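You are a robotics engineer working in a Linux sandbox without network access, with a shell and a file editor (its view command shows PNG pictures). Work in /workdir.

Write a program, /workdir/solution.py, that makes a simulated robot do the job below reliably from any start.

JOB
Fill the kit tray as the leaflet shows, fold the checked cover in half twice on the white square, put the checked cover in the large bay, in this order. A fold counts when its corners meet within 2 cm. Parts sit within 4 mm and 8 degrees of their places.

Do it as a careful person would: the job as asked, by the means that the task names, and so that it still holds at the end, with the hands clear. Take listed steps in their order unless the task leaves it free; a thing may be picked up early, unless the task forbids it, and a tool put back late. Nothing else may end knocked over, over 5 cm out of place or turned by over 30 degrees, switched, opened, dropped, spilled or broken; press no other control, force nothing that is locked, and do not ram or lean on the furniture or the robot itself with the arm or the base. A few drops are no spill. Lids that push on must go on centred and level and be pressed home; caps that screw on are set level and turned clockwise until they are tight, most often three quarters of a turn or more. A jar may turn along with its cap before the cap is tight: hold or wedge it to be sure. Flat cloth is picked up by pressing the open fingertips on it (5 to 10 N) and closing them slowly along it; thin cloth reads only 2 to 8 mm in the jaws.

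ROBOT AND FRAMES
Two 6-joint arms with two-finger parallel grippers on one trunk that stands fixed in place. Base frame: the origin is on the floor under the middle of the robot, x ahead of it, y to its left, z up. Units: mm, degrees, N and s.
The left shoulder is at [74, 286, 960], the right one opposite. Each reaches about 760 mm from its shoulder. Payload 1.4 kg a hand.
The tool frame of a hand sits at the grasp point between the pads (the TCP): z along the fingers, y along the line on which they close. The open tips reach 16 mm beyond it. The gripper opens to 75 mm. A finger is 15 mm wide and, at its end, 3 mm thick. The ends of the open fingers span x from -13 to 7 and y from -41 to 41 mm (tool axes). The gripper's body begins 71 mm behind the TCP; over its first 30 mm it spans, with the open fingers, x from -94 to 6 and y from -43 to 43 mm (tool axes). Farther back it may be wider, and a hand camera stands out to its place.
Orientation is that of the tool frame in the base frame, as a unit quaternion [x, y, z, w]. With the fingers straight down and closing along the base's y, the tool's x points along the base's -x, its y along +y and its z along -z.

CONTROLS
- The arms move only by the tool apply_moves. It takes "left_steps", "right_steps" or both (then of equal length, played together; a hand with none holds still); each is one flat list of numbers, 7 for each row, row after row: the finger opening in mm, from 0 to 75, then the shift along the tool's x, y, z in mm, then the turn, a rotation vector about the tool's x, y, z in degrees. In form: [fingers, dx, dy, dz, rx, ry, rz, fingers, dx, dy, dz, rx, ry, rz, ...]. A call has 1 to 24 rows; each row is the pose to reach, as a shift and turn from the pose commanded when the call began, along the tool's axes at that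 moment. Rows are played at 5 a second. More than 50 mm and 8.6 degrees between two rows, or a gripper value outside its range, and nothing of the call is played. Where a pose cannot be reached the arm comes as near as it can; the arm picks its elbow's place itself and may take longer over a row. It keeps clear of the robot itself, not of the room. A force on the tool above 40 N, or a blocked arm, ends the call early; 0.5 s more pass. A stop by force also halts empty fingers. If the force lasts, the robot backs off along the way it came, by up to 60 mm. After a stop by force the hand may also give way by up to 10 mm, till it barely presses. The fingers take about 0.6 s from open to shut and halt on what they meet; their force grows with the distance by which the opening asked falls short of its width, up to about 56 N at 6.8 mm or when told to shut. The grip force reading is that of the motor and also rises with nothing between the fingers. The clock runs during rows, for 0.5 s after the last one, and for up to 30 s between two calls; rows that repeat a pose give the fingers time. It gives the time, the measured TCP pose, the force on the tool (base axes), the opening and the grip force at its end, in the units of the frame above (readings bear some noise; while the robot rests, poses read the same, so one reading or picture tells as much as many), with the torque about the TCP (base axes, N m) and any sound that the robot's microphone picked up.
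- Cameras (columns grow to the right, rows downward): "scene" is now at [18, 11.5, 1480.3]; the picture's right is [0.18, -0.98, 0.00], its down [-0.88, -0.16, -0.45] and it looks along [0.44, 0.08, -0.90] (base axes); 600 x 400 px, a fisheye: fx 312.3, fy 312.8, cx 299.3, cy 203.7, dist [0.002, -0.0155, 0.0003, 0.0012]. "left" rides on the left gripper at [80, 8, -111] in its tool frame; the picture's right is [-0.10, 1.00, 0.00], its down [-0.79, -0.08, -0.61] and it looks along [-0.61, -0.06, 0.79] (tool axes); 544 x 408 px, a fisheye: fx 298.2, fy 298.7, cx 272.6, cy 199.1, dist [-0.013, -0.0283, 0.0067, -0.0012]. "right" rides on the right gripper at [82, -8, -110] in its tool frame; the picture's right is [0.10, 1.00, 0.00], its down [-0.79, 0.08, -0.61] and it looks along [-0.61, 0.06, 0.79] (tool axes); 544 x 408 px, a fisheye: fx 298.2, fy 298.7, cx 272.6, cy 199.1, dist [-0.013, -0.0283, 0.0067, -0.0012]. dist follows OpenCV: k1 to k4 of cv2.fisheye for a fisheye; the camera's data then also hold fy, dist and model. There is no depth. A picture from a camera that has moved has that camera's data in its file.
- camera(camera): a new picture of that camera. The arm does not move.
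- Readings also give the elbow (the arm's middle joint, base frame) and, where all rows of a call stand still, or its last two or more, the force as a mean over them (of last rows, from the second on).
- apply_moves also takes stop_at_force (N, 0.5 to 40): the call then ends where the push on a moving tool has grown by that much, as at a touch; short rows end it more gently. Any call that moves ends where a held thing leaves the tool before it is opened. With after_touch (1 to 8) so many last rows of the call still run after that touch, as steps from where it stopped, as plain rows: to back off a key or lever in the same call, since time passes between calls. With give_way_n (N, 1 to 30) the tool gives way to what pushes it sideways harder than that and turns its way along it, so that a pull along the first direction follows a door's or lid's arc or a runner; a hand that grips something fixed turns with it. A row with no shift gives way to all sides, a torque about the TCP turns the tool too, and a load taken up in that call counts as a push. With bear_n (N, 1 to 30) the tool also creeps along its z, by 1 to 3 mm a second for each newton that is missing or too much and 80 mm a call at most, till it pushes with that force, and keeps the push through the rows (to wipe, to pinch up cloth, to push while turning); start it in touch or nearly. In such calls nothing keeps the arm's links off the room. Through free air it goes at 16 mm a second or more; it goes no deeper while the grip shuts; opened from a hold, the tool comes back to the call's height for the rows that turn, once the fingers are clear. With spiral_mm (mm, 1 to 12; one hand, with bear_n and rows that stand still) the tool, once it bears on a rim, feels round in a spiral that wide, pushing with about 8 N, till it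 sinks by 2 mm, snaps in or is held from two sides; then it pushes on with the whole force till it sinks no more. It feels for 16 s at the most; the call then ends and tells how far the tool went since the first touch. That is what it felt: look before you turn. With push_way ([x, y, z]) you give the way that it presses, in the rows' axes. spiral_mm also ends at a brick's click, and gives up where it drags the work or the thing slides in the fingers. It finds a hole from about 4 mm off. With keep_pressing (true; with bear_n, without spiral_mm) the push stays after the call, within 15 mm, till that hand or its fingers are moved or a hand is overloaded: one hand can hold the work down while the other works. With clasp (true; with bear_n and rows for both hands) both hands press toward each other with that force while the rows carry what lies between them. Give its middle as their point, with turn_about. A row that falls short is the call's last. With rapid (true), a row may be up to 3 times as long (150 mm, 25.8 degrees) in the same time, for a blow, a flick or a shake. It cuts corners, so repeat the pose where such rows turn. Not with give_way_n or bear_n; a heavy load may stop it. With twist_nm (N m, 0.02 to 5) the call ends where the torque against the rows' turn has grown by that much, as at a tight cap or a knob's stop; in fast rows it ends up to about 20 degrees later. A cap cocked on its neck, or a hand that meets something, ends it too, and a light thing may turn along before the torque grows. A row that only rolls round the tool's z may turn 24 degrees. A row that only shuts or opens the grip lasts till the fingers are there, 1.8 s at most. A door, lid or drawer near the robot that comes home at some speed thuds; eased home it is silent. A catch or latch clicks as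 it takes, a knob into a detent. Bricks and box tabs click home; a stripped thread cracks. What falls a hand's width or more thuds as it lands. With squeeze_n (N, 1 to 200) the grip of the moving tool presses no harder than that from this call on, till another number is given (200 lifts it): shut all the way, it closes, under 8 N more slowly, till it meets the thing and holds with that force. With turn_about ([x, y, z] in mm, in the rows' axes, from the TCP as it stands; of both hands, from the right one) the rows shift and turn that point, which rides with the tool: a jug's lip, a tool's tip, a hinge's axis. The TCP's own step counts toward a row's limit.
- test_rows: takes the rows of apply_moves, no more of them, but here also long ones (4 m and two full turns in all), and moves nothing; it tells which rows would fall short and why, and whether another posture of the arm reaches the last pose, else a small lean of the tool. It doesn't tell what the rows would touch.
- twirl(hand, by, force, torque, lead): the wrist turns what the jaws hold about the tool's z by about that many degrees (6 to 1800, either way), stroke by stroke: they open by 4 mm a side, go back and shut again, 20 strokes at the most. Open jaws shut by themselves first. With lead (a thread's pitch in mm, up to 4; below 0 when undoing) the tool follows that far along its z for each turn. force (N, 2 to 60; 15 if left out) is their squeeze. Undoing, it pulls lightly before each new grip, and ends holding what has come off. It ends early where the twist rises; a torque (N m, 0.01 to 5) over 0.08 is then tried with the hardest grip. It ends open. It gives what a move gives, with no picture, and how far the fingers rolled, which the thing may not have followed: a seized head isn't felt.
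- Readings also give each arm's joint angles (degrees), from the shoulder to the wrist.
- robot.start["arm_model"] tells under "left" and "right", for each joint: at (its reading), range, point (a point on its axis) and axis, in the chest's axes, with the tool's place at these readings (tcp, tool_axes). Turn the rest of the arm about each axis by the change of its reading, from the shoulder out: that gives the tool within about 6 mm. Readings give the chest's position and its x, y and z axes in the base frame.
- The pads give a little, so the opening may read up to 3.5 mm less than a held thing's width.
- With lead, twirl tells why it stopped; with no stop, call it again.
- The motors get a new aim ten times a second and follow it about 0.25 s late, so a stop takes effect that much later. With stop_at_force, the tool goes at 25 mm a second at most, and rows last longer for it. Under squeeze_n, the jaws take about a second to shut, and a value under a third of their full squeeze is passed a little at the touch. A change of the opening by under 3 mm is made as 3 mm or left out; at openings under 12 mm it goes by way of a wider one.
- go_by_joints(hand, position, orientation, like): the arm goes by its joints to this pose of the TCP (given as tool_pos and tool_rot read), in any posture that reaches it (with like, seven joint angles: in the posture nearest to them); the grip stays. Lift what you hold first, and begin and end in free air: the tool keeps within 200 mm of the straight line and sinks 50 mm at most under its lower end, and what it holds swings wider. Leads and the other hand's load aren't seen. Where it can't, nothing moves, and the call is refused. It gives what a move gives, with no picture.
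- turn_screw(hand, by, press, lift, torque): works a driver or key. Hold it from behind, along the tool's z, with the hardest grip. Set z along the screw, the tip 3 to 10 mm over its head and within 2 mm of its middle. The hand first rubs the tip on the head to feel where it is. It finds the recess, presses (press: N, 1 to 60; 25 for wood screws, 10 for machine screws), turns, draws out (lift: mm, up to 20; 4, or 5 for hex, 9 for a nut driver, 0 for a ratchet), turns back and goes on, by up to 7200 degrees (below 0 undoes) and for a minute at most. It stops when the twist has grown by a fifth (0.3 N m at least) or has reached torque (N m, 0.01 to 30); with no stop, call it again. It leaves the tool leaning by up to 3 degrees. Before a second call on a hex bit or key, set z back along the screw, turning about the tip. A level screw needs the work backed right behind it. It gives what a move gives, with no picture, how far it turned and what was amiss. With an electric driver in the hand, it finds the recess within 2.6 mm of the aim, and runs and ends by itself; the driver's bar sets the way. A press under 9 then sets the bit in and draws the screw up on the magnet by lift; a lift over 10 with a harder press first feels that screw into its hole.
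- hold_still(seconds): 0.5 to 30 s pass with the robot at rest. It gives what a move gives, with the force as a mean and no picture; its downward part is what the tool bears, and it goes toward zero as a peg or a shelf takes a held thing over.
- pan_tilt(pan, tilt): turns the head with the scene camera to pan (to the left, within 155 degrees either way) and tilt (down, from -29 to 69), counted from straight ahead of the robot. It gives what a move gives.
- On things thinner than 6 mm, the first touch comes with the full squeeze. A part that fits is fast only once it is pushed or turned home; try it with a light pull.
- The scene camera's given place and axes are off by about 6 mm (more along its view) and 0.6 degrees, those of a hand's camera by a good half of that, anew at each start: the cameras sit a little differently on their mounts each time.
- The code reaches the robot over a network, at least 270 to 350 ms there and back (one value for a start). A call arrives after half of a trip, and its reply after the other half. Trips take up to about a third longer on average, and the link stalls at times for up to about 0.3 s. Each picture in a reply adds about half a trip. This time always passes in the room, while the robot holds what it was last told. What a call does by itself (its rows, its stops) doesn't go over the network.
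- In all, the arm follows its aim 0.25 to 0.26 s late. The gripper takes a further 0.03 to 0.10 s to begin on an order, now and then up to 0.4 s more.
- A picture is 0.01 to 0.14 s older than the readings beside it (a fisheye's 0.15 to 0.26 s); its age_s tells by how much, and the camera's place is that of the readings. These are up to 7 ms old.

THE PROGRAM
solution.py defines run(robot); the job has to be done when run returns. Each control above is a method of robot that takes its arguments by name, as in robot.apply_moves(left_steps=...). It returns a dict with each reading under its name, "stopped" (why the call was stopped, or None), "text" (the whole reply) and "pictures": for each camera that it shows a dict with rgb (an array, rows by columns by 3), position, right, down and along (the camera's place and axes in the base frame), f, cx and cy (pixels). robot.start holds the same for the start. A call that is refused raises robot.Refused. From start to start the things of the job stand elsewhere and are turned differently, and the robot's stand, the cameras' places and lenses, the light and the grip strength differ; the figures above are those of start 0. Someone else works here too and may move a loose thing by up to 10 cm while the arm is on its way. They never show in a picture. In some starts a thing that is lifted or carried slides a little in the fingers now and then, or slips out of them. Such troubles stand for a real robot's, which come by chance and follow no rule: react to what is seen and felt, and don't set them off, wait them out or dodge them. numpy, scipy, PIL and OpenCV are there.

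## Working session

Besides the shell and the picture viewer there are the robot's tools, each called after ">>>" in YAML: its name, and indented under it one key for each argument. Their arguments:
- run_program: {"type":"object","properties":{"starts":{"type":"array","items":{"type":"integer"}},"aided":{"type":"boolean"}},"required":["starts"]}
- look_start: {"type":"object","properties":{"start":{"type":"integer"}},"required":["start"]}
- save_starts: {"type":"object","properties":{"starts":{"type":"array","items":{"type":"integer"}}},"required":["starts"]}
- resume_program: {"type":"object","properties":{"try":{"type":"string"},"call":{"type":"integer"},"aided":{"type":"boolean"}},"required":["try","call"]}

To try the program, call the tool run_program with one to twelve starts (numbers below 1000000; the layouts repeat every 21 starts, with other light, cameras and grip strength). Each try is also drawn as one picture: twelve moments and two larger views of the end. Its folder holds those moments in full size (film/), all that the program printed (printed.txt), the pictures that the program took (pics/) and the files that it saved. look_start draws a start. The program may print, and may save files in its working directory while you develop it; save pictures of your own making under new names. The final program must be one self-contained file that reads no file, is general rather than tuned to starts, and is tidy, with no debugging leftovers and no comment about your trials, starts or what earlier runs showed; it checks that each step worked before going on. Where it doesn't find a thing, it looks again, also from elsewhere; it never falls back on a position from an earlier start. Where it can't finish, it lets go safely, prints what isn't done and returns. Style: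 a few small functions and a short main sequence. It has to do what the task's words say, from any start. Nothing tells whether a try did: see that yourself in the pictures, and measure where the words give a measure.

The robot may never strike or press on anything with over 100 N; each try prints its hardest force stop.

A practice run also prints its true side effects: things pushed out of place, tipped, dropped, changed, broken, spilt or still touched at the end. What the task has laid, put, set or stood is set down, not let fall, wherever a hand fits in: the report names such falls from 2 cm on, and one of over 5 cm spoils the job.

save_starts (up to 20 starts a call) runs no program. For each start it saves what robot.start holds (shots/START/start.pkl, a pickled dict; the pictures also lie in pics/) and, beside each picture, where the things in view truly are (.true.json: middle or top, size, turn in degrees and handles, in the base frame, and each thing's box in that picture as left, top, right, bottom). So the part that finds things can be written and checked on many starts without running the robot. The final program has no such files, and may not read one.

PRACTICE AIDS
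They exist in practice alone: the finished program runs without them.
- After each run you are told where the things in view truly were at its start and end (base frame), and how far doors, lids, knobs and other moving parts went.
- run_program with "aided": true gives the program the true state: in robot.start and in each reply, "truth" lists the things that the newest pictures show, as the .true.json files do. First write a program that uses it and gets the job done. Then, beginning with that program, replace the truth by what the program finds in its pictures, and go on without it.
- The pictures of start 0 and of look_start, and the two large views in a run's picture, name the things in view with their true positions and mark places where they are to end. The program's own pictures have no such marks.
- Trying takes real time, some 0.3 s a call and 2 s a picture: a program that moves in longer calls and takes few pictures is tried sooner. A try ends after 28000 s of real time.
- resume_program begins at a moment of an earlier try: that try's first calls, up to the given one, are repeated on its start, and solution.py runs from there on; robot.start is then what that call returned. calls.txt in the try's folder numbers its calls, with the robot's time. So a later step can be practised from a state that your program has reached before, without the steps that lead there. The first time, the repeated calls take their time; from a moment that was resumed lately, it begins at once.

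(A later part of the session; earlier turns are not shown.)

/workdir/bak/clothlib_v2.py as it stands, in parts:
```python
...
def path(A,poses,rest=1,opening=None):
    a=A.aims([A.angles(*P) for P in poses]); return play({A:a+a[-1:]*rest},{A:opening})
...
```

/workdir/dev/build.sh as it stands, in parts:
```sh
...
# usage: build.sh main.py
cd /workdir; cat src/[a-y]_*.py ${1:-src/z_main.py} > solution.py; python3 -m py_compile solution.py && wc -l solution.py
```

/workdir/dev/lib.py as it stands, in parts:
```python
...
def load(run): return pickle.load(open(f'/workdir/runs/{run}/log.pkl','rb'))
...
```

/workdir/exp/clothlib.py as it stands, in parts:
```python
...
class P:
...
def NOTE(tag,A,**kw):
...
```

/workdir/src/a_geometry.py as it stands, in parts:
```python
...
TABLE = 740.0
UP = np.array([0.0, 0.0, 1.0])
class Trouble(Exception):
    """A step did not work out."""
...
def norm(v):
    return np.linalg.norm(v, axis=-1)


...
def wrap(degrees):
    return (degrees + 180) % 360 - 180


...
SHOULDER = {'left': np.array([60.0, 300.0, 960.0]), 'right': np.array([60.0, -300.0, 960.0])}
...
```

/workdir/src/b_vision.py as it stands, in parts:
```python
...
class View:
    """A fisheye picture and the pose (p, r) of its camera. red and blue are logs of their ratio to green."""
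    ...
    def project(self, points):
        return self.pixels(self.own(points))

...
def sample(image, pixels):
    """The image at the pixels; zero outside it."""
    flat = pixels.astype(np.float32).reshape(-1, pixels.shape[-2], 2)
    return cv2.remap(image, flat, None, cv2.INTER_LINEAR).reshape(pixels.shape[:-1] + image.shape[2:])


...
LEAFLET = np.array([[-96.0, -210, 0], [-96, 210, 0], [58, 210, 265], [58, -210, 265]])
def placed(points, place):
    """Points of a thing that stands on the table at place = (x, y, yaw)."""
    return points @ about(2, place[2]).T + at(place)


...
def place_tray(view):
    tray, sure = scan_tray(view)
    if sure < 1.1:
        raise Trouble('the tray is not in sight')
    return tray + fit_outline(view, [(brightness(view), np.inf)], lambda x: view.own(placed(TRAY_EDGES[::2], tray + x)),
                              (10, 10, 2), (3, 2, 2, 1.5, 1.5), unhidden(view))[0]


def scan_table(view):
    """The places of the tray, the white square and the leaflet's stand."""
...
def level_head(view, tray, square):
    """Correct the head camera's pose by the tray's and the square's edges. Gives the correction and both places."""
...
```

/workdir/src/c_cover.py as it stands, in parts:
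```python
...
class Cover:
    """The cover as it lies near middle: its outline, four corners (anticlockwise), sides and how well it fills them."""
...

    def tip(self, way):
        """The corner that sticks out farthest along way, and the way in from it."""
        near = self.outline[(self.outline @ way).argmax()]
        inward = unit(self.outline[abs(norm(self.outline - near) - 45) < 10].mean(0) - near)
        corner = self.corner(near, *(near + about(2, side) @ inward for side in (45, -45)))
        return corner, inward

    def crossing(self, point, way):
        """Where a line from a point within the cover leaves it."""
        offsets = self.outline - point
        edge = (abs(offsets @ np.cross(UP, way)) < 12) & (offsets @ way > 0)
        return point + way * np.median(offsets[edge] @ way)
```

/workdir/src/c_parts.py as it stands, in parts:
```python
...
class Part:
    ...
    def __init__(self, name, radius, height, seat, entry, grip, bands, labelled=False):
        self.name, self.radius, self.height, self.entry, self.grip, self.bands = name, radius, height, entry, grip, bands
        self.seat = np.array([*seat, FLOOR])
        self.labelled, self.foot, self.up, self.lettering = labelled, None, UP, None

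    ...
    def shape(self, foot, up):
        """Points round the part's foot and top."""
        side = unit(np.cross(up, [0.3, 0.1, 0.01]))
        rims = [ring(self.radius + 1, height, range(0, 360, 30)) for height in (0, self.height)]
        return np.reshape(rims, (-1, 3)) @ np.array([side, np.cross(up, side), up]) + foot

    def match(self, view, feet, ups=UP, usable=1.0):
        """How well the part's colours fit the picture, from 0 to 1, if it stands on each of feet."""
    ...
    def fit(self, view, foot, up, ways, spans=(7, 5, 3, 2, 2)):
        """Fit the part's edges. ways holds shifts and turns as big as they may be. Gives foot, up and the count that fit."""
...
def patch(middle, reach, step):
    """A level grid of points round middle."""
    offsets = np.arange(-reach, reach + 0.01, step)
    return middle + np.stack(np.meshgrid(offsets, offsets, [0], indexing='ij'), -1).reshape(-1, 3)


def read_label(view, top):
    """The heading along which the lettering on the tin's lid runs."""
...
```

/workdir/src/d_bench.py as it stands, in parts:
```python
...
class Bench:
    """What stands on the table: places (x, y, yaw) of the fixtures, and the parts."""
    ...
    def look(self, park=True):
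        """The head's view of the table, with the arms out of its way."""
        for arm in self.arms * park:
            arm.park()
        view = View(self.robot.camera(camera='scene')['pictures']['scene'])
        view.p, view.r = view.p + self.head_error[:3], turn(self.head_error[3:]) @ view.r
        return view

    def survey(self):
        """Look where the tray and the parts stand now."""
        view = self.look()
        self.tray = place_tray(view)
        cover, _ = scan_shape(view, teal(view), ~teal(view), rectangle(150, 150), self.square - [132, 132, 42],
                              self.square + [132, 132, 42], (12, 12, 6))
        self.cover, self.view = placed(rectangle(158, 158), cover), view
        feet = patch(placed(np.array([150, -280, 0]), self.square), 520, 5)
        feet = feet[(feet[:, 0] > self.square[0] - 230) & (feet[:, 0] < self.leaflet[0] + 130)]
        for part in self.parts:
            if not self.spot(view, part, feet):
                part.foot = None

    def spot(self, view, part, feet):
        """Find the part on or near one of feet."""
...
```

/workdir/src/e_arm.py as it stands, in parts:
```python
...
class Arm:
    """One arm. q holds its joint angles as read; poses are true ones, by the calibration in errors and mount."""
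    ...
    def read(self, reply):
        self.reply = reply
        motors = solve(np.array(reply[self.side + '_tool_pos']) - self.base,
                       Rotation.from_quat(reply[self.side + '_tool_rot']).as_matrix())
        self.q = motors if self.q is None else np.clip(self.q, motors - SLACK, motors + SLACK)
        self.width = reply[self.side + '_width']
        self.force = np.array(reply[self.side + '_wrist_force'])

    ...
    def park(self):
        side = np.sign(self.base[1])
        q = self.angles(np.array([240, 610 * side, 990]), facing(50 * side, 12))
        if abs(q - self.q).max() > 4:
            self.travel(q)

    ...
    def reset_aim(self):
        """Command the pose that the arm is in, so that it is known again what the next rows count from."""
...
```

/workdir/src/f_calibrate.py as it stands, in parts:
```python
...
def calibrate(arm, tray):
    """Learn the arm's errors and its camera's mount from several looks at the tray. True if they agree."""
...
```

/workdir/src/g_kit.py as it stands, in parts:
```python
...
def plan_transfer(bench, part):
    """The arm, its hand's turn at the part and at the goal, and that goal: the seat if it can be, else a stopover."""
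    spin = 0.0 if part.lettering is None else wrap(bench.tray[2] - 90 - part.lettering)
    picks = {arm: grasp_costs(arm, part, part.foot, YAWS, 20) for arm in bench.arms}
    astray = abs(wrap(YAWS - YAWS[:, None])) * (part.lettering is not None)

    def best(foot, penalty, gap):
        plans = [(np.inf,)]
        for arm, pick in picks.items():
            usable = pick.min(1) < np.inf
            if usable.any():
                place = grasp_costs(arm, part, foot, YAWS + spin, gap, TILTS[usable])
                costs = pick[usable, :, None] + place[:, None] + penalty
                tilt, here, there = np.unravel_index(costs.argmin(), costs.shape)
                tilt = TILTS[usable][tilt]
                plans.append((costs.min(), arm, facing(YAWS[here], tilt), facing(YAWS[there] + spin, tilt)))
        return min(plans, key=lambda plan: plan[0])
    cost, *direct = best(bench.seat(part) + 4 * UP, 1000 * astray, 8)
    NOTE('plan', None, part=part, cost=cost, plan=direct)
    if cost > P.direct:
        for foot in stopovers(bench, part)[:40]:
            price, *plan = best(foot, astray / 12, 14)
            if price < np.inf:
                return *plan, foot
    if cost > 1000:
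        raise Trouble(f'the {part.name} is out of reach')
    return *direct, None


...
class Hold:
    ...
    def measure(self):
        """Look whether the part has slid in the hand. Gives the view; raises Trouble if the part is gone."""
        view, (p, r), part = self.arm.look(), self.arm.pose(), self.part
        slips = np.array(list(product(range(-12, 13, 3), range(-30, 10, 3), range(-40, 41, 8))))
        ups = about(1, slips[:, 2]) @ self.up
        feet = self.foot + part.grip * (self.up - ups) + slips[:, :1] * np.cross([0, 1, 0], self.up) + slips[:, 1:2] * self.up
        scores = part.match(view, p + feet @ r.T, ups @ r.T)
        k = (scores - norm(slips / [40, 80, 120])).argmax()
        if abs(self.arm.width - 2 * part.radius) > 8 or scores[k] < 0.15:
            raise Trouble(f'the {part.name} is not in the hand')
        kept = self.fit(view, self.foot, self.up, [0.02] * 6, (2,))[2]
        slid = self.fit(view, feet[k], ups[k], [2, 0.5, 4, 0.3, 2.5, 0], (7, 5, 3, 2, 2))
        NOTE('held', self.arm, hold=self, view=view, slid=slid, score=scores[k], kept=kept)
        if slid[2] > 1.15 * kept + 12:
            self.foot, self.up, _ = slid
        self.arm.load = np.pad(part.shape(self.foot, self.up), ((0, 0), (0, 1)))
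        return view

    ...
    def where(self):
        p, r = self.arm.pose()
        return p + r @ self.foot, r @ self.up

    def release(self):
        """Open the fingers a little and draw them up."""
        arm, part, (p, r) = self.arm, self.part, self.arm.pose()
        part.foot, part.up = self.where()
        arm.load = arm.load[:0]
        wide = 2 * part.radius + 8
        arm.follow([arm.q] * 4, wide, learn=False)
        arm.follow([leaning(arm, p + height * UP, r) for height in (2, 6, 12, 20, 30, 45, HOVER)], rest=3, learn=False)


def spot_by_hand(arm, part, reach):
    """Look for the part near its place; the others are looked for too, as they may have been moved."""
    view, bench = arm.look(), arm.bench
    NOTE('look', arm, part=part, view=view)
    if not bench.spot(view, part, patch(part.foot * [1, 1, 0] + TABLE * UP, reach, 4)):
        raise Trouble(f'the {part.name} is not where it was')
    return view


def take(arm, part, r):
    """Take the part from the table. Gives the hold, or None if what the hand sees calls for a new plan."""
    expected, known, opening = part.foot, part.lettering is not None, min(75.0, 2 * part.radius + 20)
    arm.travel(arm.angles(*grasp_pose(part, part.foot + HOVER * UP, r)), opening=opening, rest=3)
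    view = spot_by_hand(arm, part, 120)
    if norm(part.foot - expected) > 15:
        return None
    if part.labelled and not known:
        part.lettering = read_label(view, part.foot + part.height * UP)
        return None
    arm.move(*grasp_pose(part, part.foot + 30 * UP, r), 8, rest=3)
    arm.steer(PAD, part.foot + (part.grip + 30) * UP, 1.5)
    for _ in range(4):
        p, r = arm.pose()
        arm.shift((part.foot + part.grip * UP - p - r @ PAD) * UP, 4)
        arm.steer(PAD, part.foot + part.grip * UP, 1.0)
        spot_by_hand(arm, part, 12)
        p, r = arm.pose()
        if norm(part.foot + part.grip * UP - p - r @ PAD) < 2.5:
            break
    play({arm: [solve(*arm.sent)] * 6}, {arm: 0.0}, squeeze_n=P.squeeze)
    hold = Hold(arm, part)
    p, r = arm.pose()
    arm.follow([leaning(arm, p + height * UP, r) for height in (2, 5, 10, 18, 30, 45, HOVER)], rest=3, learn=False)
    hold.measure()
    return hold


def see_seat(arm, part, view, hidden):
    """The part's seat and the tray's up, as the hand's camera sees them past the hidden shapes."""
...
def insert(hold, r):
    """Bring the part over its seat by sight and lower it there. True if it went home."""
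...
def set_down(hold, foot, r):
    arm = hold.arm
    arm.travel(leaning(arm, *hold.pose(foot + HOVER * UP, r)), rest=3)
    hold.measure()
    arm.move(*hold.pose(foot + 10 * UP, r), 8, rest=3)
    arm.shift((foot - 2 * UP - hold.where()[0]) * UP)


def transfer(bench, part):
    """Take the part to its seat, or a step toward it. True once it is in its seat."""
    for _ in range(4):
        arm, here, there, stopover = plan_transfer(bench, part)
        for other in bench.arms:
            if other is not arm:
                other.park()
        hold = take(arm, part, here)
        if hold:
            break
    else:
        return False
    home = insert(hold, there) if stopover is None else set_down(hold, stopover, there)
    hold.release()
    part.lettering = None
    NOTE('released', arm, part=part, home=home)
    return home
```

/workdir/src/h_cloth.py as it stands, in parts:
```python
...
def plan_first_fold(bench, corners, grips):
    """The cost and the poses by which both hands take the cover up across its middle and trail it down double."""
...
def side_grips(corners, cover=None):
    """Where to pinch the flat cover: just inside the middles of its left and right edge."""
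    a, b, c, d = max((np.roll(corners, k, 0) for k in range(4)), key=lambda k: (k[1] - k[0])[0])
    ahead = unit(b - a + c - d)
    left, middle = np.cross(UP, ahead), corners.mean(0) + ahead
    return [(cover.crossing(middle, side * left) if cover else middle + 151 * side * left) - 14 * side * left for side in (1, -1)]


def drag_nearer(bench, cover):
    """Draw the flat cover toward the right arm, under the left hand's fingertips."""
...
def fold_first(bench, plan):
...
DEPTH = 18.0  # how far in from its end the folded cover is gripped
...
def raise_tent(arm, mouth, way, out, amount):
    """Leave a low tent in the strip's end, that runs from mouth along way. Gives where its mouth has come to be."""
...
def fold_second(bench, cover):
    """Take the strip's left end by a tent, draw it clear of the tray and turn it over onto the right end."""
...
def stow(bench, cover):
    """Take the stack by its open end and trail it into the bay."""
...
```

```bash
cd /workdir; cat src/h_cloth.py
```

```text
# ---------------------------------------------------------------- moves on cloth

def tip_pose(spot, r):
    """The tool's pose, turned by r, at which the lowest part of the shut fingertips is at spot."""
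    return spot - np.clip(-40 * r[..., 2:, 0], -7, 7) * r[..., 0] - 15.5 * r[..., 2], r


def pad_pose(spot, r, opening=0.0):
    """The tool's pose, rolled on its side by r, at which the end of the lower pad is at spot."""
    return spot - 15.5 * r[:, 2] + np.sign(r[2, 1]) * r[:, 1] * opening / 2, r


def rolled(way, roll, tilt):
    """The hand with its camera toward the robot, tilted outward, and rolled so that its fingers lean toward way."""
    return turn(np.cross(way, UP) * roll) @ facing(heading(way) - 90 * np.sign(way[1]), tilt)


def leaning(arm, p, r):
    """The joint angles for the pose, leant outward about the fingertips no more than the arm's reach needs."""
    way = heading(p - arm.base)
    rs = about(2, way) @ about(1, -np.arange(0, 56, 2)) @ about(2, -way) @ r
    qs = arm.angles(p + 15.5 * (r - rs)[..., 2], rs)
    return qs[in_range(qs, 4).argmax()]


def between(keys, step):
    """Rows at most step apart on the straight lines through the keys."""
    keys = np.array(keys, float)
    return [row for a, b in zip(keys, keys[1:]) for row in np.linspace(a, b, int(norm(b - a) / step) + 2)[1:]]


def trace(arm, poses, opening=None, rest=1):
    arm.follow([leaning(arm, *pose) for pose in poses], opening, rest, learn=False)


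def carry(poses, step, rest=2):
    """Take the hands, in step with each other, in straight lines to their poses."""
    count = max(len(arm.line(*pose, step)) for arm, pose in poses.items())
    aims = {arm: arm.aims([arm.angles(*x) for x in arm.line(*pose, count=count)]) for arm, pose in poses.items()}
    play({arm: rows + rows[-1:] * rest for arm, rows in aims.items()}, {})


def hover(poses, opening):
    for arm, (p, r) in list(poses.items())[::-1]:
        arm.travel(leaning(arm, p + 55 * UP, r), opening=opening)


def press(poses, force):
    """Come down from the hover and press the fingertips on the cloth. Gives the aims that keep them pressed."""
    carry({arm: (p + 14 * UP, r) for arm, (p, r) in poses.items()}, 15)
    aims = {}
    for arm, (p, r) in poses.items():
        arm.settle(p + 7 * UP, r, 1.5, 2)
        path = [arm.angles(p + height * UP, r) for height in (3, 1, 0)]
        rows = arm.aims(path)
        aims[arm] = rows + [rows[-1] + share * strain(path[-1], -force * UP) for share in (0.5, 1, 1)]
    play(aims, {})
    return {arm: rows[-1] for arm, rows in aims.items()}


def close_slowly(aims, width=0.0):
    """Close the fingers to width while the arms keep their aims; cloth that gives makes the robot stop on the way."""
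    for _ in range(4):
        start = max(min(arm.width, arm.opening) for arm in aims)
        widths = np.maximum(width, np.arange(start - 4, min(start, width) - 12, -4))
        if not play({arm: [aim] * len(widths) for arm, aim in aims.items()}, dict.fromkeys(aims, widths))['stopped']:
            break


def holding(arms):
    return all(0.8 < arm.width < 12 for arm in arms)


def let_go(arms):
    """Open the upright fingers by and by and draw them up out of the cloth."""
    poses = {arm: arm.pose() for arm in arms}
    play({arm: arm.aims([leaning(arm, p + height * UP, r) for height in (0, 0, 1, 5, 20, 45, 85, 85)])
          for arm, (p, r) in poses.items()}, {arm: [arm.width + gap for gap in (4, 10, 18, 22)] for arm in arms})


def gather(arm, p, r, toward, opening, amount, force):
    """Press the open fingertips on all layers, and draw the one toward the other so that a low tent rises between."""
    hover({arm: (p, r)}, opening)
    press({arm: (p, r)}, force)
    q = arm.angles(p, r)
    moving = arm.angles(p + 20 * toward, r) - q
    extra = arm.friction(q, np.where(abs(moving) > 0.5, np.sign(moving), arm.way)) + strain(q, -force * UP)
    for _ in range(3):
        shut = np.minimum(min(amount, opening), np.arange(opening - min(arm.width, opening) + 4, amount + 12, 4))
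        if not play({arm: [arm.angles(p + toward * s / 2, r) + extra for s in shut]}, {arm: opening - shut})['stopped']:
            break
    stands, axes = arm.pose()
    return toward * (toward @ (stands + 15.5 * axes[:, 2] - p - 15.5 * r[:, 2]))


def slide_under(arm, mouth, way, r, opening, depth):
    """Slide the lower finger along the table into the tent's mouth."""
    def pose(ahead, height):
        return pad_pose(mouth + ahead * way + height * UP, r, opening)
    out = np.cross(way, UP) * np.sign(way[1])
    peek = pose(-50, 30)[0] + 50 * out, r
    arm.travel(leaning(arm, peek[0] + 30 * UP, r), opening=opening)
    arm.move(*peek, rest=3)
    NOTE('peek', arm, mouth=mouth, way=way, out=out)
    arm.move(*pose(-30, 14), 15)
    arm.settle(*pose(-22, 6), 1.5, 3)
    NOTE('mouth', arm)
    trace(arm, [pose(-22, height) for height in (2, -2, -6)], rest=2)
    level = (arm.pose()[0] - pose(-22, 0)[0])[2]
    trace(arm, [pose(ahead, level + P.scrape) for ahead in np.arange(-18, depth + 4, 4)], rest=2)
    NOTE('in', arm, aim=pose(depth, 0), level=level)
    return level


def shut_on(arm, spot, r):
    """Shut the rolled hand so that the upper finger comes down on the lower one, which rises to spot."""
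    widths = np.linspace(arm.opening, 0, 9)[1:]
    aims = arm.aims([arm.angles(*pad_pose(spot - 10 * UP * width / arm.opening, r, width)) for width in widths])
    play({arm: aims}, {arm: widths})
    close_slowly({arm: aims[-1]})
    return holding([arm])


def slide_out(arm, way, reach):
    """Open the rolled hand and draw its lower finger out from under the cloth, toward way by reach at most."""
    p, r = arm.pose()
    steps = [(0, 0, 6), (0, -2, 12), (0, -3, 18), (.1, -3, 22), (.3, -2, 22), (.55, 1, 22), (.8, 9, 22), (1, 35, 22),
             (1, 80, 22)]
    trace(arm, [pad_pose(p + 15.5 * r[:, 2] + share * reach * way + height * UP, r, width - 2)
                for share, height, width in steps], [width for *_, width in steps])


# ---------------------------------------------------------------- the first fold

def holds(arm, spots, ridges, skews=range(-36, 49, 12)):
    """Ways to pinch up a ridge at the first spot and take it through the others: cost, poses and joint angles.

    The hand leans outward no more than the arm's reach needs, at the first spot with its jaws level."""
    skew, flip = np.array(list(product(skews, (0, 180)))).T[..., None, None]
    spots, leans = np.array(spots)[:, None], np.arange(0, 53, 4)
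    yaw = np.array(ridges)[:, None] + flip + skew
    way = np.where(np.arange(len(spots))[:, None] > 0, heading(spots - arm.base), yaw)
    p, r = tip_pose(spots, about(2, way) @ about(1, -leans) @ about(2, -way) @ facing(yaw))
    qs = arm.angles(p + 4 * UP, r)
    usable = in_range(qs, 4)
    found = []
    for k in np.flatnonzero(usable.any(2).all(1)):
        least = k, np.arange(len(spots)), usable[k].argmax(1)
        slant = leans[least[2]]
        if abs(np.diff(qs[least], axis=0)).max() < 120 and all(arm.reaches(q) and arm.room(q, 40.0) > 1 for q in qs[least]):
            found.append(((skew[k].item() / 15) ** 2 + (slant[0] / 25) ** 2 + (slant.max() / 40) ** 2,
                          list(zip(p[least], r[least])), [arm.balls(q) for q in qs[least]]))
    return found


def plan_first_fold(bench, corners, grips):
    """The cost and the poses by which both hands take the cover up across its middle and trail it down double."""
    ridge, span, plans = heading(grips[0] - grips[1]), norm(grips[0] - grips[1]), [(np.inf, None)]
    for x, aside in product((365, 385, 345, 325, 305), (20, -10)):
        if x < bench.square[0] - 105 or x + 175 > bench.leaflet[0] + LEAFLET[0, 0]:
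            continue
        options = []
        for arm, grip, side in zip(bench.arms, grips, (1, -1)):
            end = at([x - 68, bench.square[1] + aside + side * span / 2])
            run = [end + [ahead, 0, height] for ahead, height in ((232, 166), (180, 135), (128, 105), (0, 6))]
            options.append(holds(arm, [grip, grip + 168 * UP, *run], [ridge] * 2 + [90] * 4))
        plans += [(a[0] + b[0] + abs(x - 365) / 60 + (aside < 0) * 0.3, dict(zip(bench.arms, (a[1], b[1]))))
                  for a, b in product(*options) if all(gap_between(*pair) > 22 for pair in zip(a[2], b[2]))]
    return min(plans, key=lambda plan: plan[0])


def side_grips(corners, cover=None):
    """Where to pinch the flat cover: just inside the middles of its left and right edge."""
    a, b, c, d = max((np.roll(corners, k, 0) for k in range(4)), key=lambda k: (k[1] - k[0])[0])
    ahead = unit(b - a + c - d)
    left, middle = np.cross(UP, ahead), corners.mean(0) + ahead
    return [(cover.crossing(middle, side * left) if cover else middle + 151 * side * left) - 14 * side * left for side in (1, -1)]


def drag_nearer(bench, cover):
    """Draw the flat cover toward the right arm, under the left hand's fingertips."""
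    arm = bench.arms[0]
    shift = at(bench.square) + [-30, -25, 0] - cover.middle
    corner = max(cover.corners, key=lambda corner: corner @ unit(shift))
    p, r = tip_pose(corner + 45 * unit(cover.middle - corner), facing(heading(shift) + 90))
    hover({arm: (p, r)}, 30.0)
    press({arm: (p, r)}, 6.0)
    path = [arm.angles(spot, r) for spot in between([p, p + shift], 6)]
    play({arm: [aim + strain(q, -6 * UP + 3 * unit(shift)) for aim, q in zip(arm.aims(path), path)]}, {})
    trace(arm, [(arm.pose()[0] + height * UP, r) for height in (3, 15, 45, 80)])


def fold_first(bench, plan):
    grip, lifted, start, *run = [dict(zip(plan, poses)) for poses in zip(*plan.values())]
    hover(grip, 40.0)
    close_slowly(press(grip, 7.0))
    held = holding(plan)
    if held:
        carry({arm: (p + 30 * UP, r) for arm, (p, r) in grip.items()}, 10)
        held = holding(plan)
    if held:
        carry(lifted, 13, rest=3)
        carry(start, 25, rest=5)
        for poses in run:
            carry(poses, 12, rest=2 * (poses is run[-1]))
    else:
        carry({arm: (p + 5 * UP, r) for arm, (p, r) in grip.items()}, 10)
    let_go(plan)
    return held


# ---------------------------------------------------------------- the second fold and the way to the bay

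DEPTH = 18.0  # how far in from its end the folded cover is gripped


def far_side(cover):
    """The folded cover's far left and far right corner, where its edges lie open, and the way out to that side."""
    near, far = (sorted(pair, key=lambda corner: -corner[1])
                 for pair in cover.corners[cover.corners[:, 0].argsort()].reshape(2, 2, 3))
    return far[0], far[1], np.cross(UP, unit(far[1] - far[0] + near[1] - near[0]))


def least_tilt(arm, keys, way):
    """The outward tilt at which the rolled hand best reaches all keys (spot, roll)."""
    def misfit(tilt):
        qs = [arm.angles(*pad_pose(spot, rolled(way, roll, tilt), 30.0)) for spot, roll in keys]
        return sum(not arm.reaches(q, margin) for q in qs for margin in (-4, 0, 3, 6))
    return min(range(0, 41, 4), key=misfit)


def sweep(arm, keys, way, tilt, step=9.0, rest=1):
    """Take the shut fingertips through the keys (spot, roll)."""
    rows = between([(*spot, roll * 2) for spot, roll in keys], step)
    trace(arm, [pad_pose(row[:3], rolled(way, row[3] / 2, tilt)) for row in rows], rest=rest)


def raise_tent(arm, mouth, way, out, amount):
    """Leave a low tent in the strip's end, that runs from mouth along way. Gives where its mouth has come to be."""
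    p, r = upright(arm, mouth + DEPTH * way + 2 * UP, way)
    aside = gather(arm, p, r, -out, P.open2, amount, P.tent_force)
    arm.move(p + aside + 9 * UP, r, rest=2)
    trace(arm, [(p + aside + height * UP, r) for height in (12, 20, 35, 55, 80)])
    return mouth + aside + P.shift2 * out


def end_of(cover, side):
    """The middle of the cover's left (1) or right (-1) end, the way in from there, and the way to its far side."""
    left, right, out = far_side(cover)
    way = side * np.cross(out, UP)
    return cover.crossing((left + right) / 2 - P.inset * out, -way), way, out


def fold_second(bench, cover):
    """Take the strip's left end by a tent, draw it clear of the tray and turn it over onto the right end."""
    arm = bench.arms[0]
    mouth, way, out = end_of(cover, 1)
    end = end_of(cover, -1)[0]
    pull = max(0.0, bench.square[1] - 45 - end[1])
    tilt = least_tilt(arm, [(mouth - 20 * way + 5 * UP, 60), (mouth + (DEPTH - pull) * way + 15 * UP, 50),
                            (end - (DEPTH + pull) * way + 14 * UP, -50)], way)
    mouth = raise_tent(arm, mouth, way, out, P.amount2)
    start = mouth + (DEPTH - pull) * way + 15 * UP
    NOTE('tent2', arm, tilt=tilt, mouth=mouth)
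    slide_under(arm, mouth, way, rolled(way, 60, tilt), 40.0, DEPTH)
    if not shut_on(arm, mouth + DEPTH * way + 15 * UP, rolled(way, 60, tilt)):
        slide_out(arm, -way, 45)
        return False
    NOTE('shut2', arm)
    sweep(arm, [(mouth + DEPTH * way + 15 * UP, 60), (start + 15 * UP, 50)], way, tilt, rest=2)
    end, inward, out = end_of(Cover(bench.look(park=False), bench.square), -1)
    goal = end + (DEPTH + P.short) * inward + P.outward * out + P.land * UP
    NOTE('pulled', arm, goal=goal, start=start)
    arc = [(0, 0, 50), (0.06, 15, 37), (0.2, P.top - 15, 6), (0.45, P.top - 15, -50), (0.8, P.top - 18, -50), (1, 0, -50)]
    sweep(arm, [(start + share * (goal - start) + height * UP, roll) for share, height, roll in arc], way, tilt)
    NOTE('over', arm)
    held = holding([arm])
    slide_out(arm, way, 45)
    return held


def upright(arm, spot, way):
    """The fingertips on spot with the jaws level, leaning along way no more than the arm's reach needs."""
    poses = [tip_pose(spot, facing(heading(way), tilt)) for tilt in range(0, 45, 4)]
    return next((pose for pose in poses if arm.angles(*pose)[2] > 48), poses[-1])


def lift_corner(arm, near, way, out, inside):
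    """Pinch the cover over its creased edge at near, and lift it there so that its end becomes a ramp."""
    opening = inside + P.outside
    p, r = tip_pose(near + (inside - opening / 2) * out + 1.5 * UP, facing(heading(-way), 25))
    r = turn(np.cross(out, UP) * np.degrees(P.drop / opening)) @ r
    gather(arm, p, r, out, opening, opening + 8, 10.0)
    p = p + out * opening / 2
    trace(arm, [(p + height * UP, r) for height in np.arange(4, P.lift + 1, 8)], rest=2)
    return p, r


def take_stack(bench, cover):
    """The left hand lifts the stack's near right corner; the right one goes under its open end there and grips it."""
    helper, arm = bench.arms
    mouth, way, out = end_of(cover, -1)
    near = cover.crossing(cover.crossing(mouth + 40 * way - 45 * out, -way) + P.at * way, -out)
    p, r = lift_corner(helper, near, way, out, P.inside)
    mouth = near + (P.inside + P.behind) * out - P.at * way
    tilt = least_tilt(arm, [(mouth - 25 * way + 5 * UP, 60), (mouth + DEPTH * way + 200 * UP, 20)], way)
    hand, grip = rolled(way, 60, tilt), mouth + P.depth3 * way + P.along * out
    peek = pad_pose(mouth - 50 * way + 20 * out + 25 * UP, hand, P.gap3)
    arm.travel(leaning(arm, peek[0] + 40 * UP, hand), opening=P.gap3)
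    arm.move(*peek, rest=3)
    NOTE('peek3', arm, mouth=mouth, way=way, out=out, w=helper.width)
    arm.settle(*pad_pose(mouth - 22 * way + 4 * UP, hand, P.gap3), 1.5, 3)
    trace(arm, [pad_pose(mouth + ahead * way + 3 * UP, hand, P.gap3) for ahead in np.arange(-18, P.depth3 + 2, 4)], rest=2)
    NOTE('in3', arm)
    carry({helper: (p - P.pull * out + P.low * UP, r), arm: pad_pose(grip + 5 * UP, hand, P.gap3)}, 5)
    NOTE('on3', arm)
    shut_on(arm, grip + P.rise3 * UP, hand)
    NOTE('held3', arm)
    let_go([helper])
    helper.park()
    return grip, way, tilt


def stow(bench, cover):
    """Take the stack by its open end and trail it into the bay."""
    arm = bench.arms[1]
    grip, way, tilt = take_stack(bench, cover)
    NOTE('shut3', arm, tilt=tilt)
    sweep(arm, [(grip + ahead * way + height * UP, roll) for ahead, height, roll in
                ((0, 15, 60), (14, 45, 35), (42, 80, 15), (70, 120, 10), (70, 160, 10), (50, 215, 10))], way, tilt, 12, rest=2)
    NOTE('hang3', arm)
    way, length = about(2, bench.tray[2] + P.yaw)[:, 1], 150 - P.depth3
    bay = placed(np.array([75 - P.inset3, -65, FLOOR]), bench.tray)
    keys = [(bay + ahead * way + height * UP, roll) for ahead, height, roll in P.lay(length)]
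    tilt = least_tilt(arm, keys[-2:], way)
    arm.follow([leaning(arm, *pose) for pose in arm.line(*pad_pose(keys[0][0], rolled(way, keys[0][1], tilt)), 25)], rest=4)
    sweep(arm, keys[:4], way, tilt)
    NOTE('mid3', arm)
    sweep(arm, keys[3:], way, tilt)
    NOTE('laid3', arm, tilt=tilt)
    held = holding([arm])
    p, r = arm.pose()
    steps = [(0, 0, 6), (0, 0, 12), (0, 1, 18), (6, 6, 20), (14, 16, 20), (22, 30, 20), (30, 50, 20), (35, 90, 20)]
    trace(arm, [(p - back * way + height * UP, r) for back, height, _ in steps], [width for *_, width in steps])
    return held
```

```bash
cd /workdir; cp -r src bak/src_2240; cat > /tmp/q.py <<'E'
import json,glob,numpy as np
d=json.load(open(glob.glob('shots/3/pics/*scene*.true.json')[0]))
print(type(d)); 
for t in (d if isinstance(d,list) else d.get('things',d)): print(str(t)[:260])
E
python3 /tmp/q.py; ls shots/3 shots/3/pics; tail -c 1500 runs/109_start0/printed.txt; nproc
```

```text
<class 'dict'>
{'name': 'thread spool', 'centre': [481.0, -314.0, 768.0], 'size': [34.0, 34.0, 56.0], 'yaw': 117.0, 'tilt': 0, 'foot_top_z': [740.0, 796.0], 'box': [448, 165, 467, 185]}
{'name': 'thread spool', 'centre': [351.0, -341.0, 768.0], 'size': [34.0, 34.0, 56.0], 'yaw': -93.0, 'tilt': 0, 'foot_top_z': [740.0, 796.0], 'box': [453, 211, 474, 231]}
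{'name': 'braid reel', 'centre': [497.0, -222.0, 760.0], 'size': [50.0, 50.0, 40.0], 'yaw': -147.0, 'tilt': 0, 'foot_top_z': [740.0, 780.0], 'box': [416, 151, 438, 175]}
{'name': 'needle tube', 'centre': [494.0, 17.0, 769.0], 'size': [23.0, 23.0, 58.0], 'yaw': -82.0, 'tilt': 0, 'foot_top_z': [740.0, 798.0], 'box': [340, 130, 351, 149]}
{'name': 'button tin', 'centre': [566.0, -44.0, 760.0], 'size': [44.0, 44.0, 40.0], 'yaw': 125.0, 'tilt': 0, 'foot_top_z': [740.0, 780.0], 'box': [361, 116, 380, 136]}
{'name': 'pincushion', 'centre': [588.0, -196.0, 763.0], 'size': [48.0, 48.0, 45.0], 'yaw': -35.0, 'tilt': 0, 'foot_top_z': [740.0, 785.0], 'box': [412, 125, 430, 145]}
{'name': 'checked cover', 'centre': [403.0, 288.0, 741.0], 'corners': [[475.0, 487.0, 741.0], [196.0, 367.0, 741.0], [320.0, 92.0, 742.0], [599.0, 211.0, 741.0]], 'top_z': 742.0, 'own_corners': [[196.0, 367.0, 741.0], [320.0, 92.0, 742.0], [599.0, 211.0, 741.0
{'name': 'white square', 'top': [385.0, 240.0, 740.0], 'size': [360.0, 360.0], 'yaw': -90.0}
{'name': 'large bay', 'top': [325.0, -190.0, 745.0], 'size': [186.0, 190.0], 'yaw': -90.0}
{'name': 'kit tray', 'centre': [325.0, -125.0, 758.0], 'size': [326.0, 200.0, 36.0], 'yaw': -90.0, 'tilt': 0, 'foot_top_z': [740.0, 776.0], 'box': [313, 159, 447, 268]}
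{'name': 'leaflet', 'centre': [727.0, 176.0, 873.0], 'size': [420.0, 193.0, 265.0], 'yaw': -88.0, 'tilt': 0, 'foot_top_z': [740.0, 1005.0], 'box': [235, -7, 402, 112]}
shots/3:
pics
start.pkl

shots/3/pics:
000_left.json
000_left.png
000_left.true.json
000_right.json
000_right.png
000_right.true.json
000_scene.json
000_scene.png
000_scene.true.json

pink spool cost 2.4 r [28, 0, 30] | -1.7 -1.2 67.0 | 0.2 -1.3 33.0 | 1.7 -0.2 32.8 | 0.3 -0.6 32.4 | 0.7 -0.4 33.0 | 1.1 0.6 2.9 home True 745.0 0
teal spool cost 1.3 r [16, 10, 10] | 2.2 -2.4 68.5 | 3.0 0.9 33.2 | -0.3 0.3 33.8 | -0.2 0.5 2.8 home True 745.0 0
needle tube cost 1.2 r [16, -20, 30] | 3.4 1.2 73.1 | -1.0 -0.1 15.9 | -0.0 -0.5 16.3 SLIP -4.3 0.3 0.6 39>66 | 6.1 3.1 5.7 home True 745.0 0
braid reel cost 2.0 r [8, -30, 60] | -0.0 1.5 70.4 | -0.1 -1.5 32.0 | -0.0 0.3 33.0 | 0.2 0.1 3.2 home True 745.0 0
pincushion cost 3.8 r [20, 20, 40] SLIP -1.3 0.1 -0.3 59>90 | 0.5 -1.6 68.9 | -0.3 -0.0 15.9 | 2.3 1.7 2.5 home True 745.0 0 spot pincushion 0.26
button tin cost 5.5 r [36, 10, 50]
button tin cost inf TROUBLE the button tin is out of reach
 spot pincushion 0.26
button tin cost 5.5 r [36, 10, 50]
button tin cost 13.9 r [54, 20, 90]
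button tin cost 5.9 r [36, 10, 50]
button tin cost 30011.3 r [44, -30, -234] home None 740.0 0 spot pincushion 0.25
button tin cost 2.2 r [16, -30, 50]
button tin cost 3.2 r [12, -10, -49] | -1.5 -1.1 68.7 | 0.3 -0.4 17.1 | 1.2 0.2 2.2 home True 745.0 0
calls 300
2
```

```bash
cd /workdir; cat > dev/t70.py <<'E'
import sys,pickle,json; sys.path.insert(0,'/workdir')
import numpy as np,cv2
exec(open('src/a_geometry.py').read()+open('src/b_vision.py').read())
ims=[]
for s in range(20):
    st=pickle.load(open(f'shots/{s}/start.pkl','rb')); v=View(st['pictures']['scene'])
    d=json.load(open(f'shots/{s}/pics/000_scene.true.json')); d=d if isinstance(d,list) else d['things']
    L=[t for t in d if t['name']=='leaflet'][0]
    c=placed(LEAFLET,np.array([L['centre'][0],L['centre'][1],L['yaw']+90]))
    u,w=np.meshgrid(np.linspace(0,1,300),np.linspace(1,0,170))
    pts=c[1]+u[...,None]*(c[0]-c[1])+w[...,None]*(c[3]-c[0])
    ims.append(sample(v.rgb,v.project(pts)))
cv2.imwrite('m.png',np.vstack([np.hstack(ims[i:i+5]) for i in range(0,20,5)])[...,::-1])
E
rm -f m.png; python3 dev/t70.py
```

```text
Traceback (most recent call last):
  File "/workdir/dev/t70.py", line 8, in <module>
    L=[t for t in d if t['name']=='leaflet'][0]
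      ~~~~~~~~~~~~~~~~~~~~~~~~~~~~~~~~~~~~~~^^^
IndexError: list index out of range
```

View /workdir/m.png

```text
The path /workdir/m.png does not exist. Please provide a valid path.
```

```bash
cd /workdir; python3 - <<'E'
s=open('dev/t70.py').read()
s=s.replace("L=[t for t in d if t['name']=='leaflet'][0]","L=[t for t in d if t['name']=='leaflet']\n    if not L: print('none',s); ims.append(np.zeros((170,300,3),np.float32)); continue\n    L=L[0]")
open('dev/t70.py','w').write(s)
E
rm -f m.png; python3 dev/t70.py
```

```text
none 0
none 1
none 4
none 5
none 6
none 7
none 9
none 13
none 14
none 16
none 17
none 18[ WARN:0@1.130] global loadsave.cpp:1063 imwrite_ Unsupported depth image for selected encoder is fallbacked to CV_8U.
```

View /workdir/m.png

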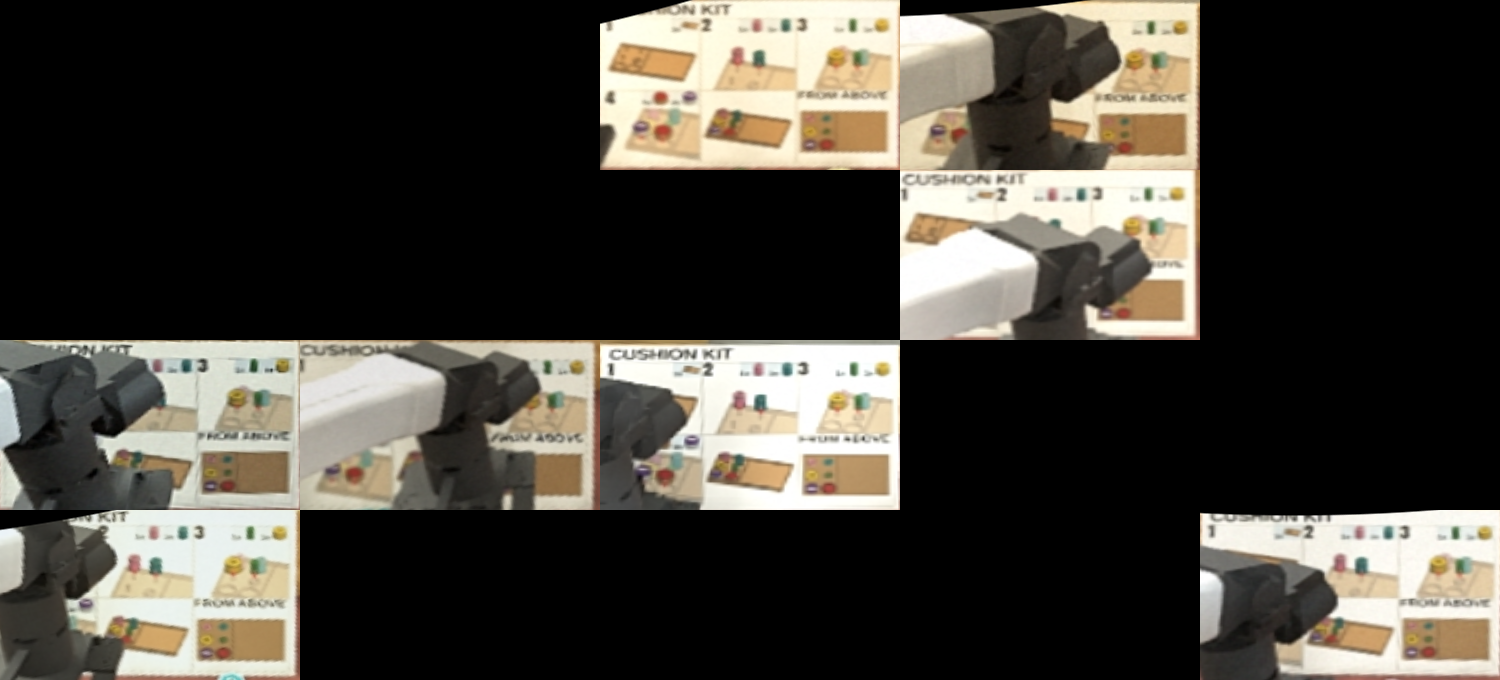

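```bash
cd /workdir; python3 - <<'E'
import re
def sub(f,a,b,n=1):
    s=open(f).read(); assert s.count(a)>=1,(f,a); open(f,'w').write(s.replace(a,b) if n==0 else s.replace(a,b,n))
# parts
sub('src/c_parts.py',"self.labelled, self.foot, self.up, self.lettering = labelled, None, UP, None","self.labelled, self.foot, self.up, self.lettering, self.seated = labelled, None, UP, None, False")
sub('src/d_bench.py',"""            if not self.spot(view, part, feet):
                part.foot = None
""","""            if part.seated:
                part.foot = self.seat(part)
            elif not self.spot(view, part, feet):
                part.foot = None
""")
# kit
sub('src/g_kit.py',"P.direct","12")
sub('src/g_kit.py',"squeeze_n=P.squeeze","squeeze_n=25")
s=open('src/g_kit.py').read()
s=s[:s.index('def transfer(bench, part):')]+'''def check_seat(arm, part):
    """Look whether the part, just let go, stands in its seat."""
    view = arm.look()
    seat, up = see_seat(arm, part, view, [part.shape(part.foot, part.up)])
    score = part.match(view, patch(seat, 3, 1.5)).max()
    foot, _, count = part.fit(view, seat, up, np.diag([1, 1, 6, 0.5, 0.5, 0])[:5])
    if part.labelled:
        part.lettering = read_label(view, foot + part.height * up)
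    askew = part.labelled and abs(wrap(arm.bench.tray[2] - 90 - part.lettering)) > 5
    NOTE('check', arm, view=view, part=part, score=score, off=foot - seat, count=count, seat=seat)
    part.seated = score > 0.2 and norm(foot - seat) < 5 and not askew


def transfer(bench, part):
    """Take the part to its seat, or a step toward it."""
    for _ in range(4):
        arm, here, there, stopover = plan_transfer(bench, part)
        for other in bench.arms:
            if other is not arm:
                other.park()
        if approach(arm, part, here):
            break
    else:
        return
    origin = part.foot
    hold = take(arm, part, here)
    home = stopover is None and insert(hold, there)
    if not home:
        set_down(hold, *((origin, here) if stopover is None else (stopover, there)))
    hold.release()
    NOTE('released', arm, part=part, home=home)
    if home:
        check_seat(arm, part)


def fill_tray(bench):
    for part in bench.parts:
        for _ in range(8):
            try:
                bench.survey()
                if part.foot is None:
                    raise Trouble(f'the {part.name} is not in sight')
                transfer(bench, part)
            except Trouble as trouble:
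                print(f'{trouble}; looking again')
            if part.seated:
                break
        else:
            raise Trouble(f'the {part.name} could not be seated')
'''
s=s.replace('''def take(arm, part, r):
    """Take the part from the table. Gives the hold, or None if what the hand sees calls for a new plan."""
''','''def approach(arm, part, r):
    """Bring the open hand over the part. False if what it sees there calls for a new plan."""
''').replace('''    if norm(part.foot - expected) > 15:
        return None
    if part.labelled and not known:
        part.lettering = read_label(view, part.foot + part.height * UP)
        return None
''','''    if part.labelled and not known:
        part.lettering = read_label(view, part.foot + part.height * UP)
        return False
    return norm(part.foot - expected) < 15


def take(arm, part, r):
    """Come down round the part by sight, grip it and lift it."""
''')
s=s.replace('''        if abs(self.arm.width - 2 * part.radius) > 8 or scores[k] < 0.15:
            raise Trouble(f'the {part.name} is not in the hand')
''','''        if self.arm.width < part.radius:
            self.arm.load = self.arm.load[:0]
            raise Trouble(f'the {part.name} is not in the hand')
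''').replace("if slid[2] > 1.15 * kept + 12:","if scores[k] > 0.15 and slid[2] > 1.15 * kept + 12:")
s=s.replace("        part.foot, part.up = self.where()\n","        part.foot, part.up, part.lettering = *self.where(), None\n")
s=s.replace('''    """Look for the part near its place; the others are looked for too, as they may have been moved."""''','''    """Look for the part within reach of its place."""''')
s=s.replace("patch(part.foot * [1, 1, 0] + TABLE * UP, reach, 4)","patch(part.foot, reach, 4)")
open('src/g_kit.py','w').write(s)
# cloth
f='src/h_cloth.py'
for a,b in dict(scrape='(-1.5)',open2='66.0',amount2='amount',shift2='5',tent_force='14.0',inset='76',land='14').items():
    s=open(f).read(); open(f,'w').write(re.sub(r'P\.'+a+r'\b',b,s))
sub(f,"level + (-1.5)","level - 1.5"); sub(f,"raise_tent(arm, mouth, way, out, amount)\n    start","raise_tent(arm, mouth, way, out)\n    start")
sub(f,"def raise_tent(arm, mouth, way, out, amount):","def raise_tent(arm, mouth, way, out):"); sub(f,"-out, 66.0, amount, 14.0)","-out, 66.0, 24.0, 14.0)")
sub(f,"(DEPTH + P.short) * inward + P.outward * out + 14 * UP","DEPTH * inward + 14 * UP")
sub(f,"(0.2, P.top - 15, 6), (0.45, P.top - 15, -50), (0.8, P.top - 18, -50)","(0.2, 33, 6), (0.45, 33, -50), (0.8, 30, -50)")
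s=open('src/c_cover.py').read(); i,j=s.index('    def tip('),s.index('    def crossing('); s=s[:i]+'''    def folds(self):
        """How often the cover lies neatly folded; None if it lies otherwise."""
        for count, sides in enumerate(((303, 303), (152, 303), (154, 154))):
            if (abs(self.sides - sides) < 25).all() and self.filled > 0.8:
                return count
        return None

'''+s[j:]; open('src/c_cover.py','w').write(s)
open('src/z_main.py','w').write('''

# ---------------------------------------------------------------- the job

def find_fixtures(bench):
    for pan, tilt in ((0, 60), (0, 54), (-10, 64), (10, 57)):
        bench.robot.pan_tilt(pan=pan, tilt=tilt)
        bench.robot.hold_still(seconds=1)
        view = bench.look()
        try:
            tray, square, bench.leaflet = scan_table(view)
        except Trouble:
            continue
        bench.head_error, bench.tray, bench.square = level_head(view, tray, square)
        return
    raise Trouble('the tray or the white square is not in sight')


def set_up(bench):
    for side in SHOULDER:
        Arm(bench.robot, side, bench).reset_aim()
    for arm in bench.arms:
        arm.park()
    find_fixtures(bench)
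    for arm in bench.arms[::-1]:
        for _ in range(3):
            known = calibrate(arm, bench.tray)
            before, bench.tray = bench.tray, place_tray(bench.look())
            if known and norm(bench.tray - before) < 3:
                break
        else:
            raise Trouble(f'the {arm.side} arm could not be calibrated')


def fold_cover(bench):
    for _ in range(7):
        cover = Cover(bench.look(), bench.square)
        NOTE('cover', bench, cover=cover)
        if cover.folds() == 2:
            return
        if cover.folds() == 1:
            fold_second(bench, cover)
        elif cover.folds() == 0:
            plan = plan_first_fold(bench, cover.corners, side_grips(cover.corners, cover))[1]
            fold_first(bench, plan) if plan else drag_nearer(bench, cover)
        else:
            raise Trouble('the cover does not lie neatly')
    raise Trouble('the cover could not be folded')


def stow_cover(bench):
    for _ in range(3):
        bench.tray = place_tray(bench.look())
        if stow(bench, Cover(bench.look(), bench.square)):
            return
    raise Trouble('the cover could not be laid in the bay')


def run(robot):
    bench = Bench(robot)
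    steps = [('find the things', set_up), ('fill the tray', fill_tray), ('fold the cover', fold_cover),
             ('lay the cover in the bay', stow_cover)]
    try:
        while steps:
            steps[0][1](bench)
            steps.pop(0)
            NOTE('stage', bench, left=len(steps))
    except (Trouble, robot.Refused) as trouble:
        print(f'Stopped: {trouble}. Not done: ' + ', '.join(name for name, _ in steps) + '.')
    for arm in bench.arms:
        arm.park()
''')
E
grep -n "P\.[a-z]" src/*.py | grep -v "UP\." | cut -c1-150; grep -n "squeeze_n" src/*.py
```

```text
src/h_cloth.py:292:    opening = inside + P.outside
src/h_cloth.py:294:    r = turn(np.cross(out, UP) * np.degrees(P.drop / opening)) @ r
src/h_cloth.py:297:    trace(arm, [(p + height * UP, r) for height in np.arange(4, P.lift + 1, 8)], rest=2)
src/h_cloth.py:305:    near = cover.crossing(cover.crossing(mouth + 40 * way - 45 * out, -way) + P.at * way, -out)
src/h_cloth.py:306:    p, r = lift_corner(helper, near, way, out, P.inside)
src/h_cloth.py:307:    mouth = near + (P.inside + P.behind) * out - P.at * way
src/h_cloth.py:309:    hand, grip = rolled(way, 60, tilt), mouth + P.depth3 * way + P.along * out
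src/h_cloth.py:310:    peek = pad_pose(mouth - 50 * way + 20 * out + 25 * UP, hand, P.gap3)
src/h_cloth.py:311:    arm.travel(leaning(arm, peek[0] + 40 * UP, hand), opening=P.gap3)
src/h_cloth.py:314:    arm.settle(*pad_pose(mouth - 22 * way + 4 * UP, hand, P.gap3), 1.5, 3)
src/h_cloth.py:315:    trace(arm, [pad_pose(mouth + ahead * way + 3 * UP, hand, P.gap3) for ahead in np.arange(-18, P.depth3 + 2, 4)], rest=2)
src/h_cloth.py:317:    carry({helper: (p - P.pull * out + P.low * UP, r), arm: pad_pose(grip + 5 * UP, hand, P.gap3)}, 5)
src/h_cloth.py:319:    shut_on(arm, grip + P.rise3 * UP, hand)
src/h_cloth.py:334:    way, length = about(2, bench.tray[2] + P.yaw)[:, 1], 150 - P.depth3
src/h_cloth.py:335:    bay = placed(np.array([75 - P.inset3, -65, FLOOR]), bench.tray)
src/h_cloth.py:336:    keys = [(bay + ahead * way + height * UP, roll) for ahead, height, roll in P.lay(length)]
src/g_kit.py:153:    play({arm: [solve(*arm.sent)] * 6}, {arm: 0.0}, squeeze_n=25)
```

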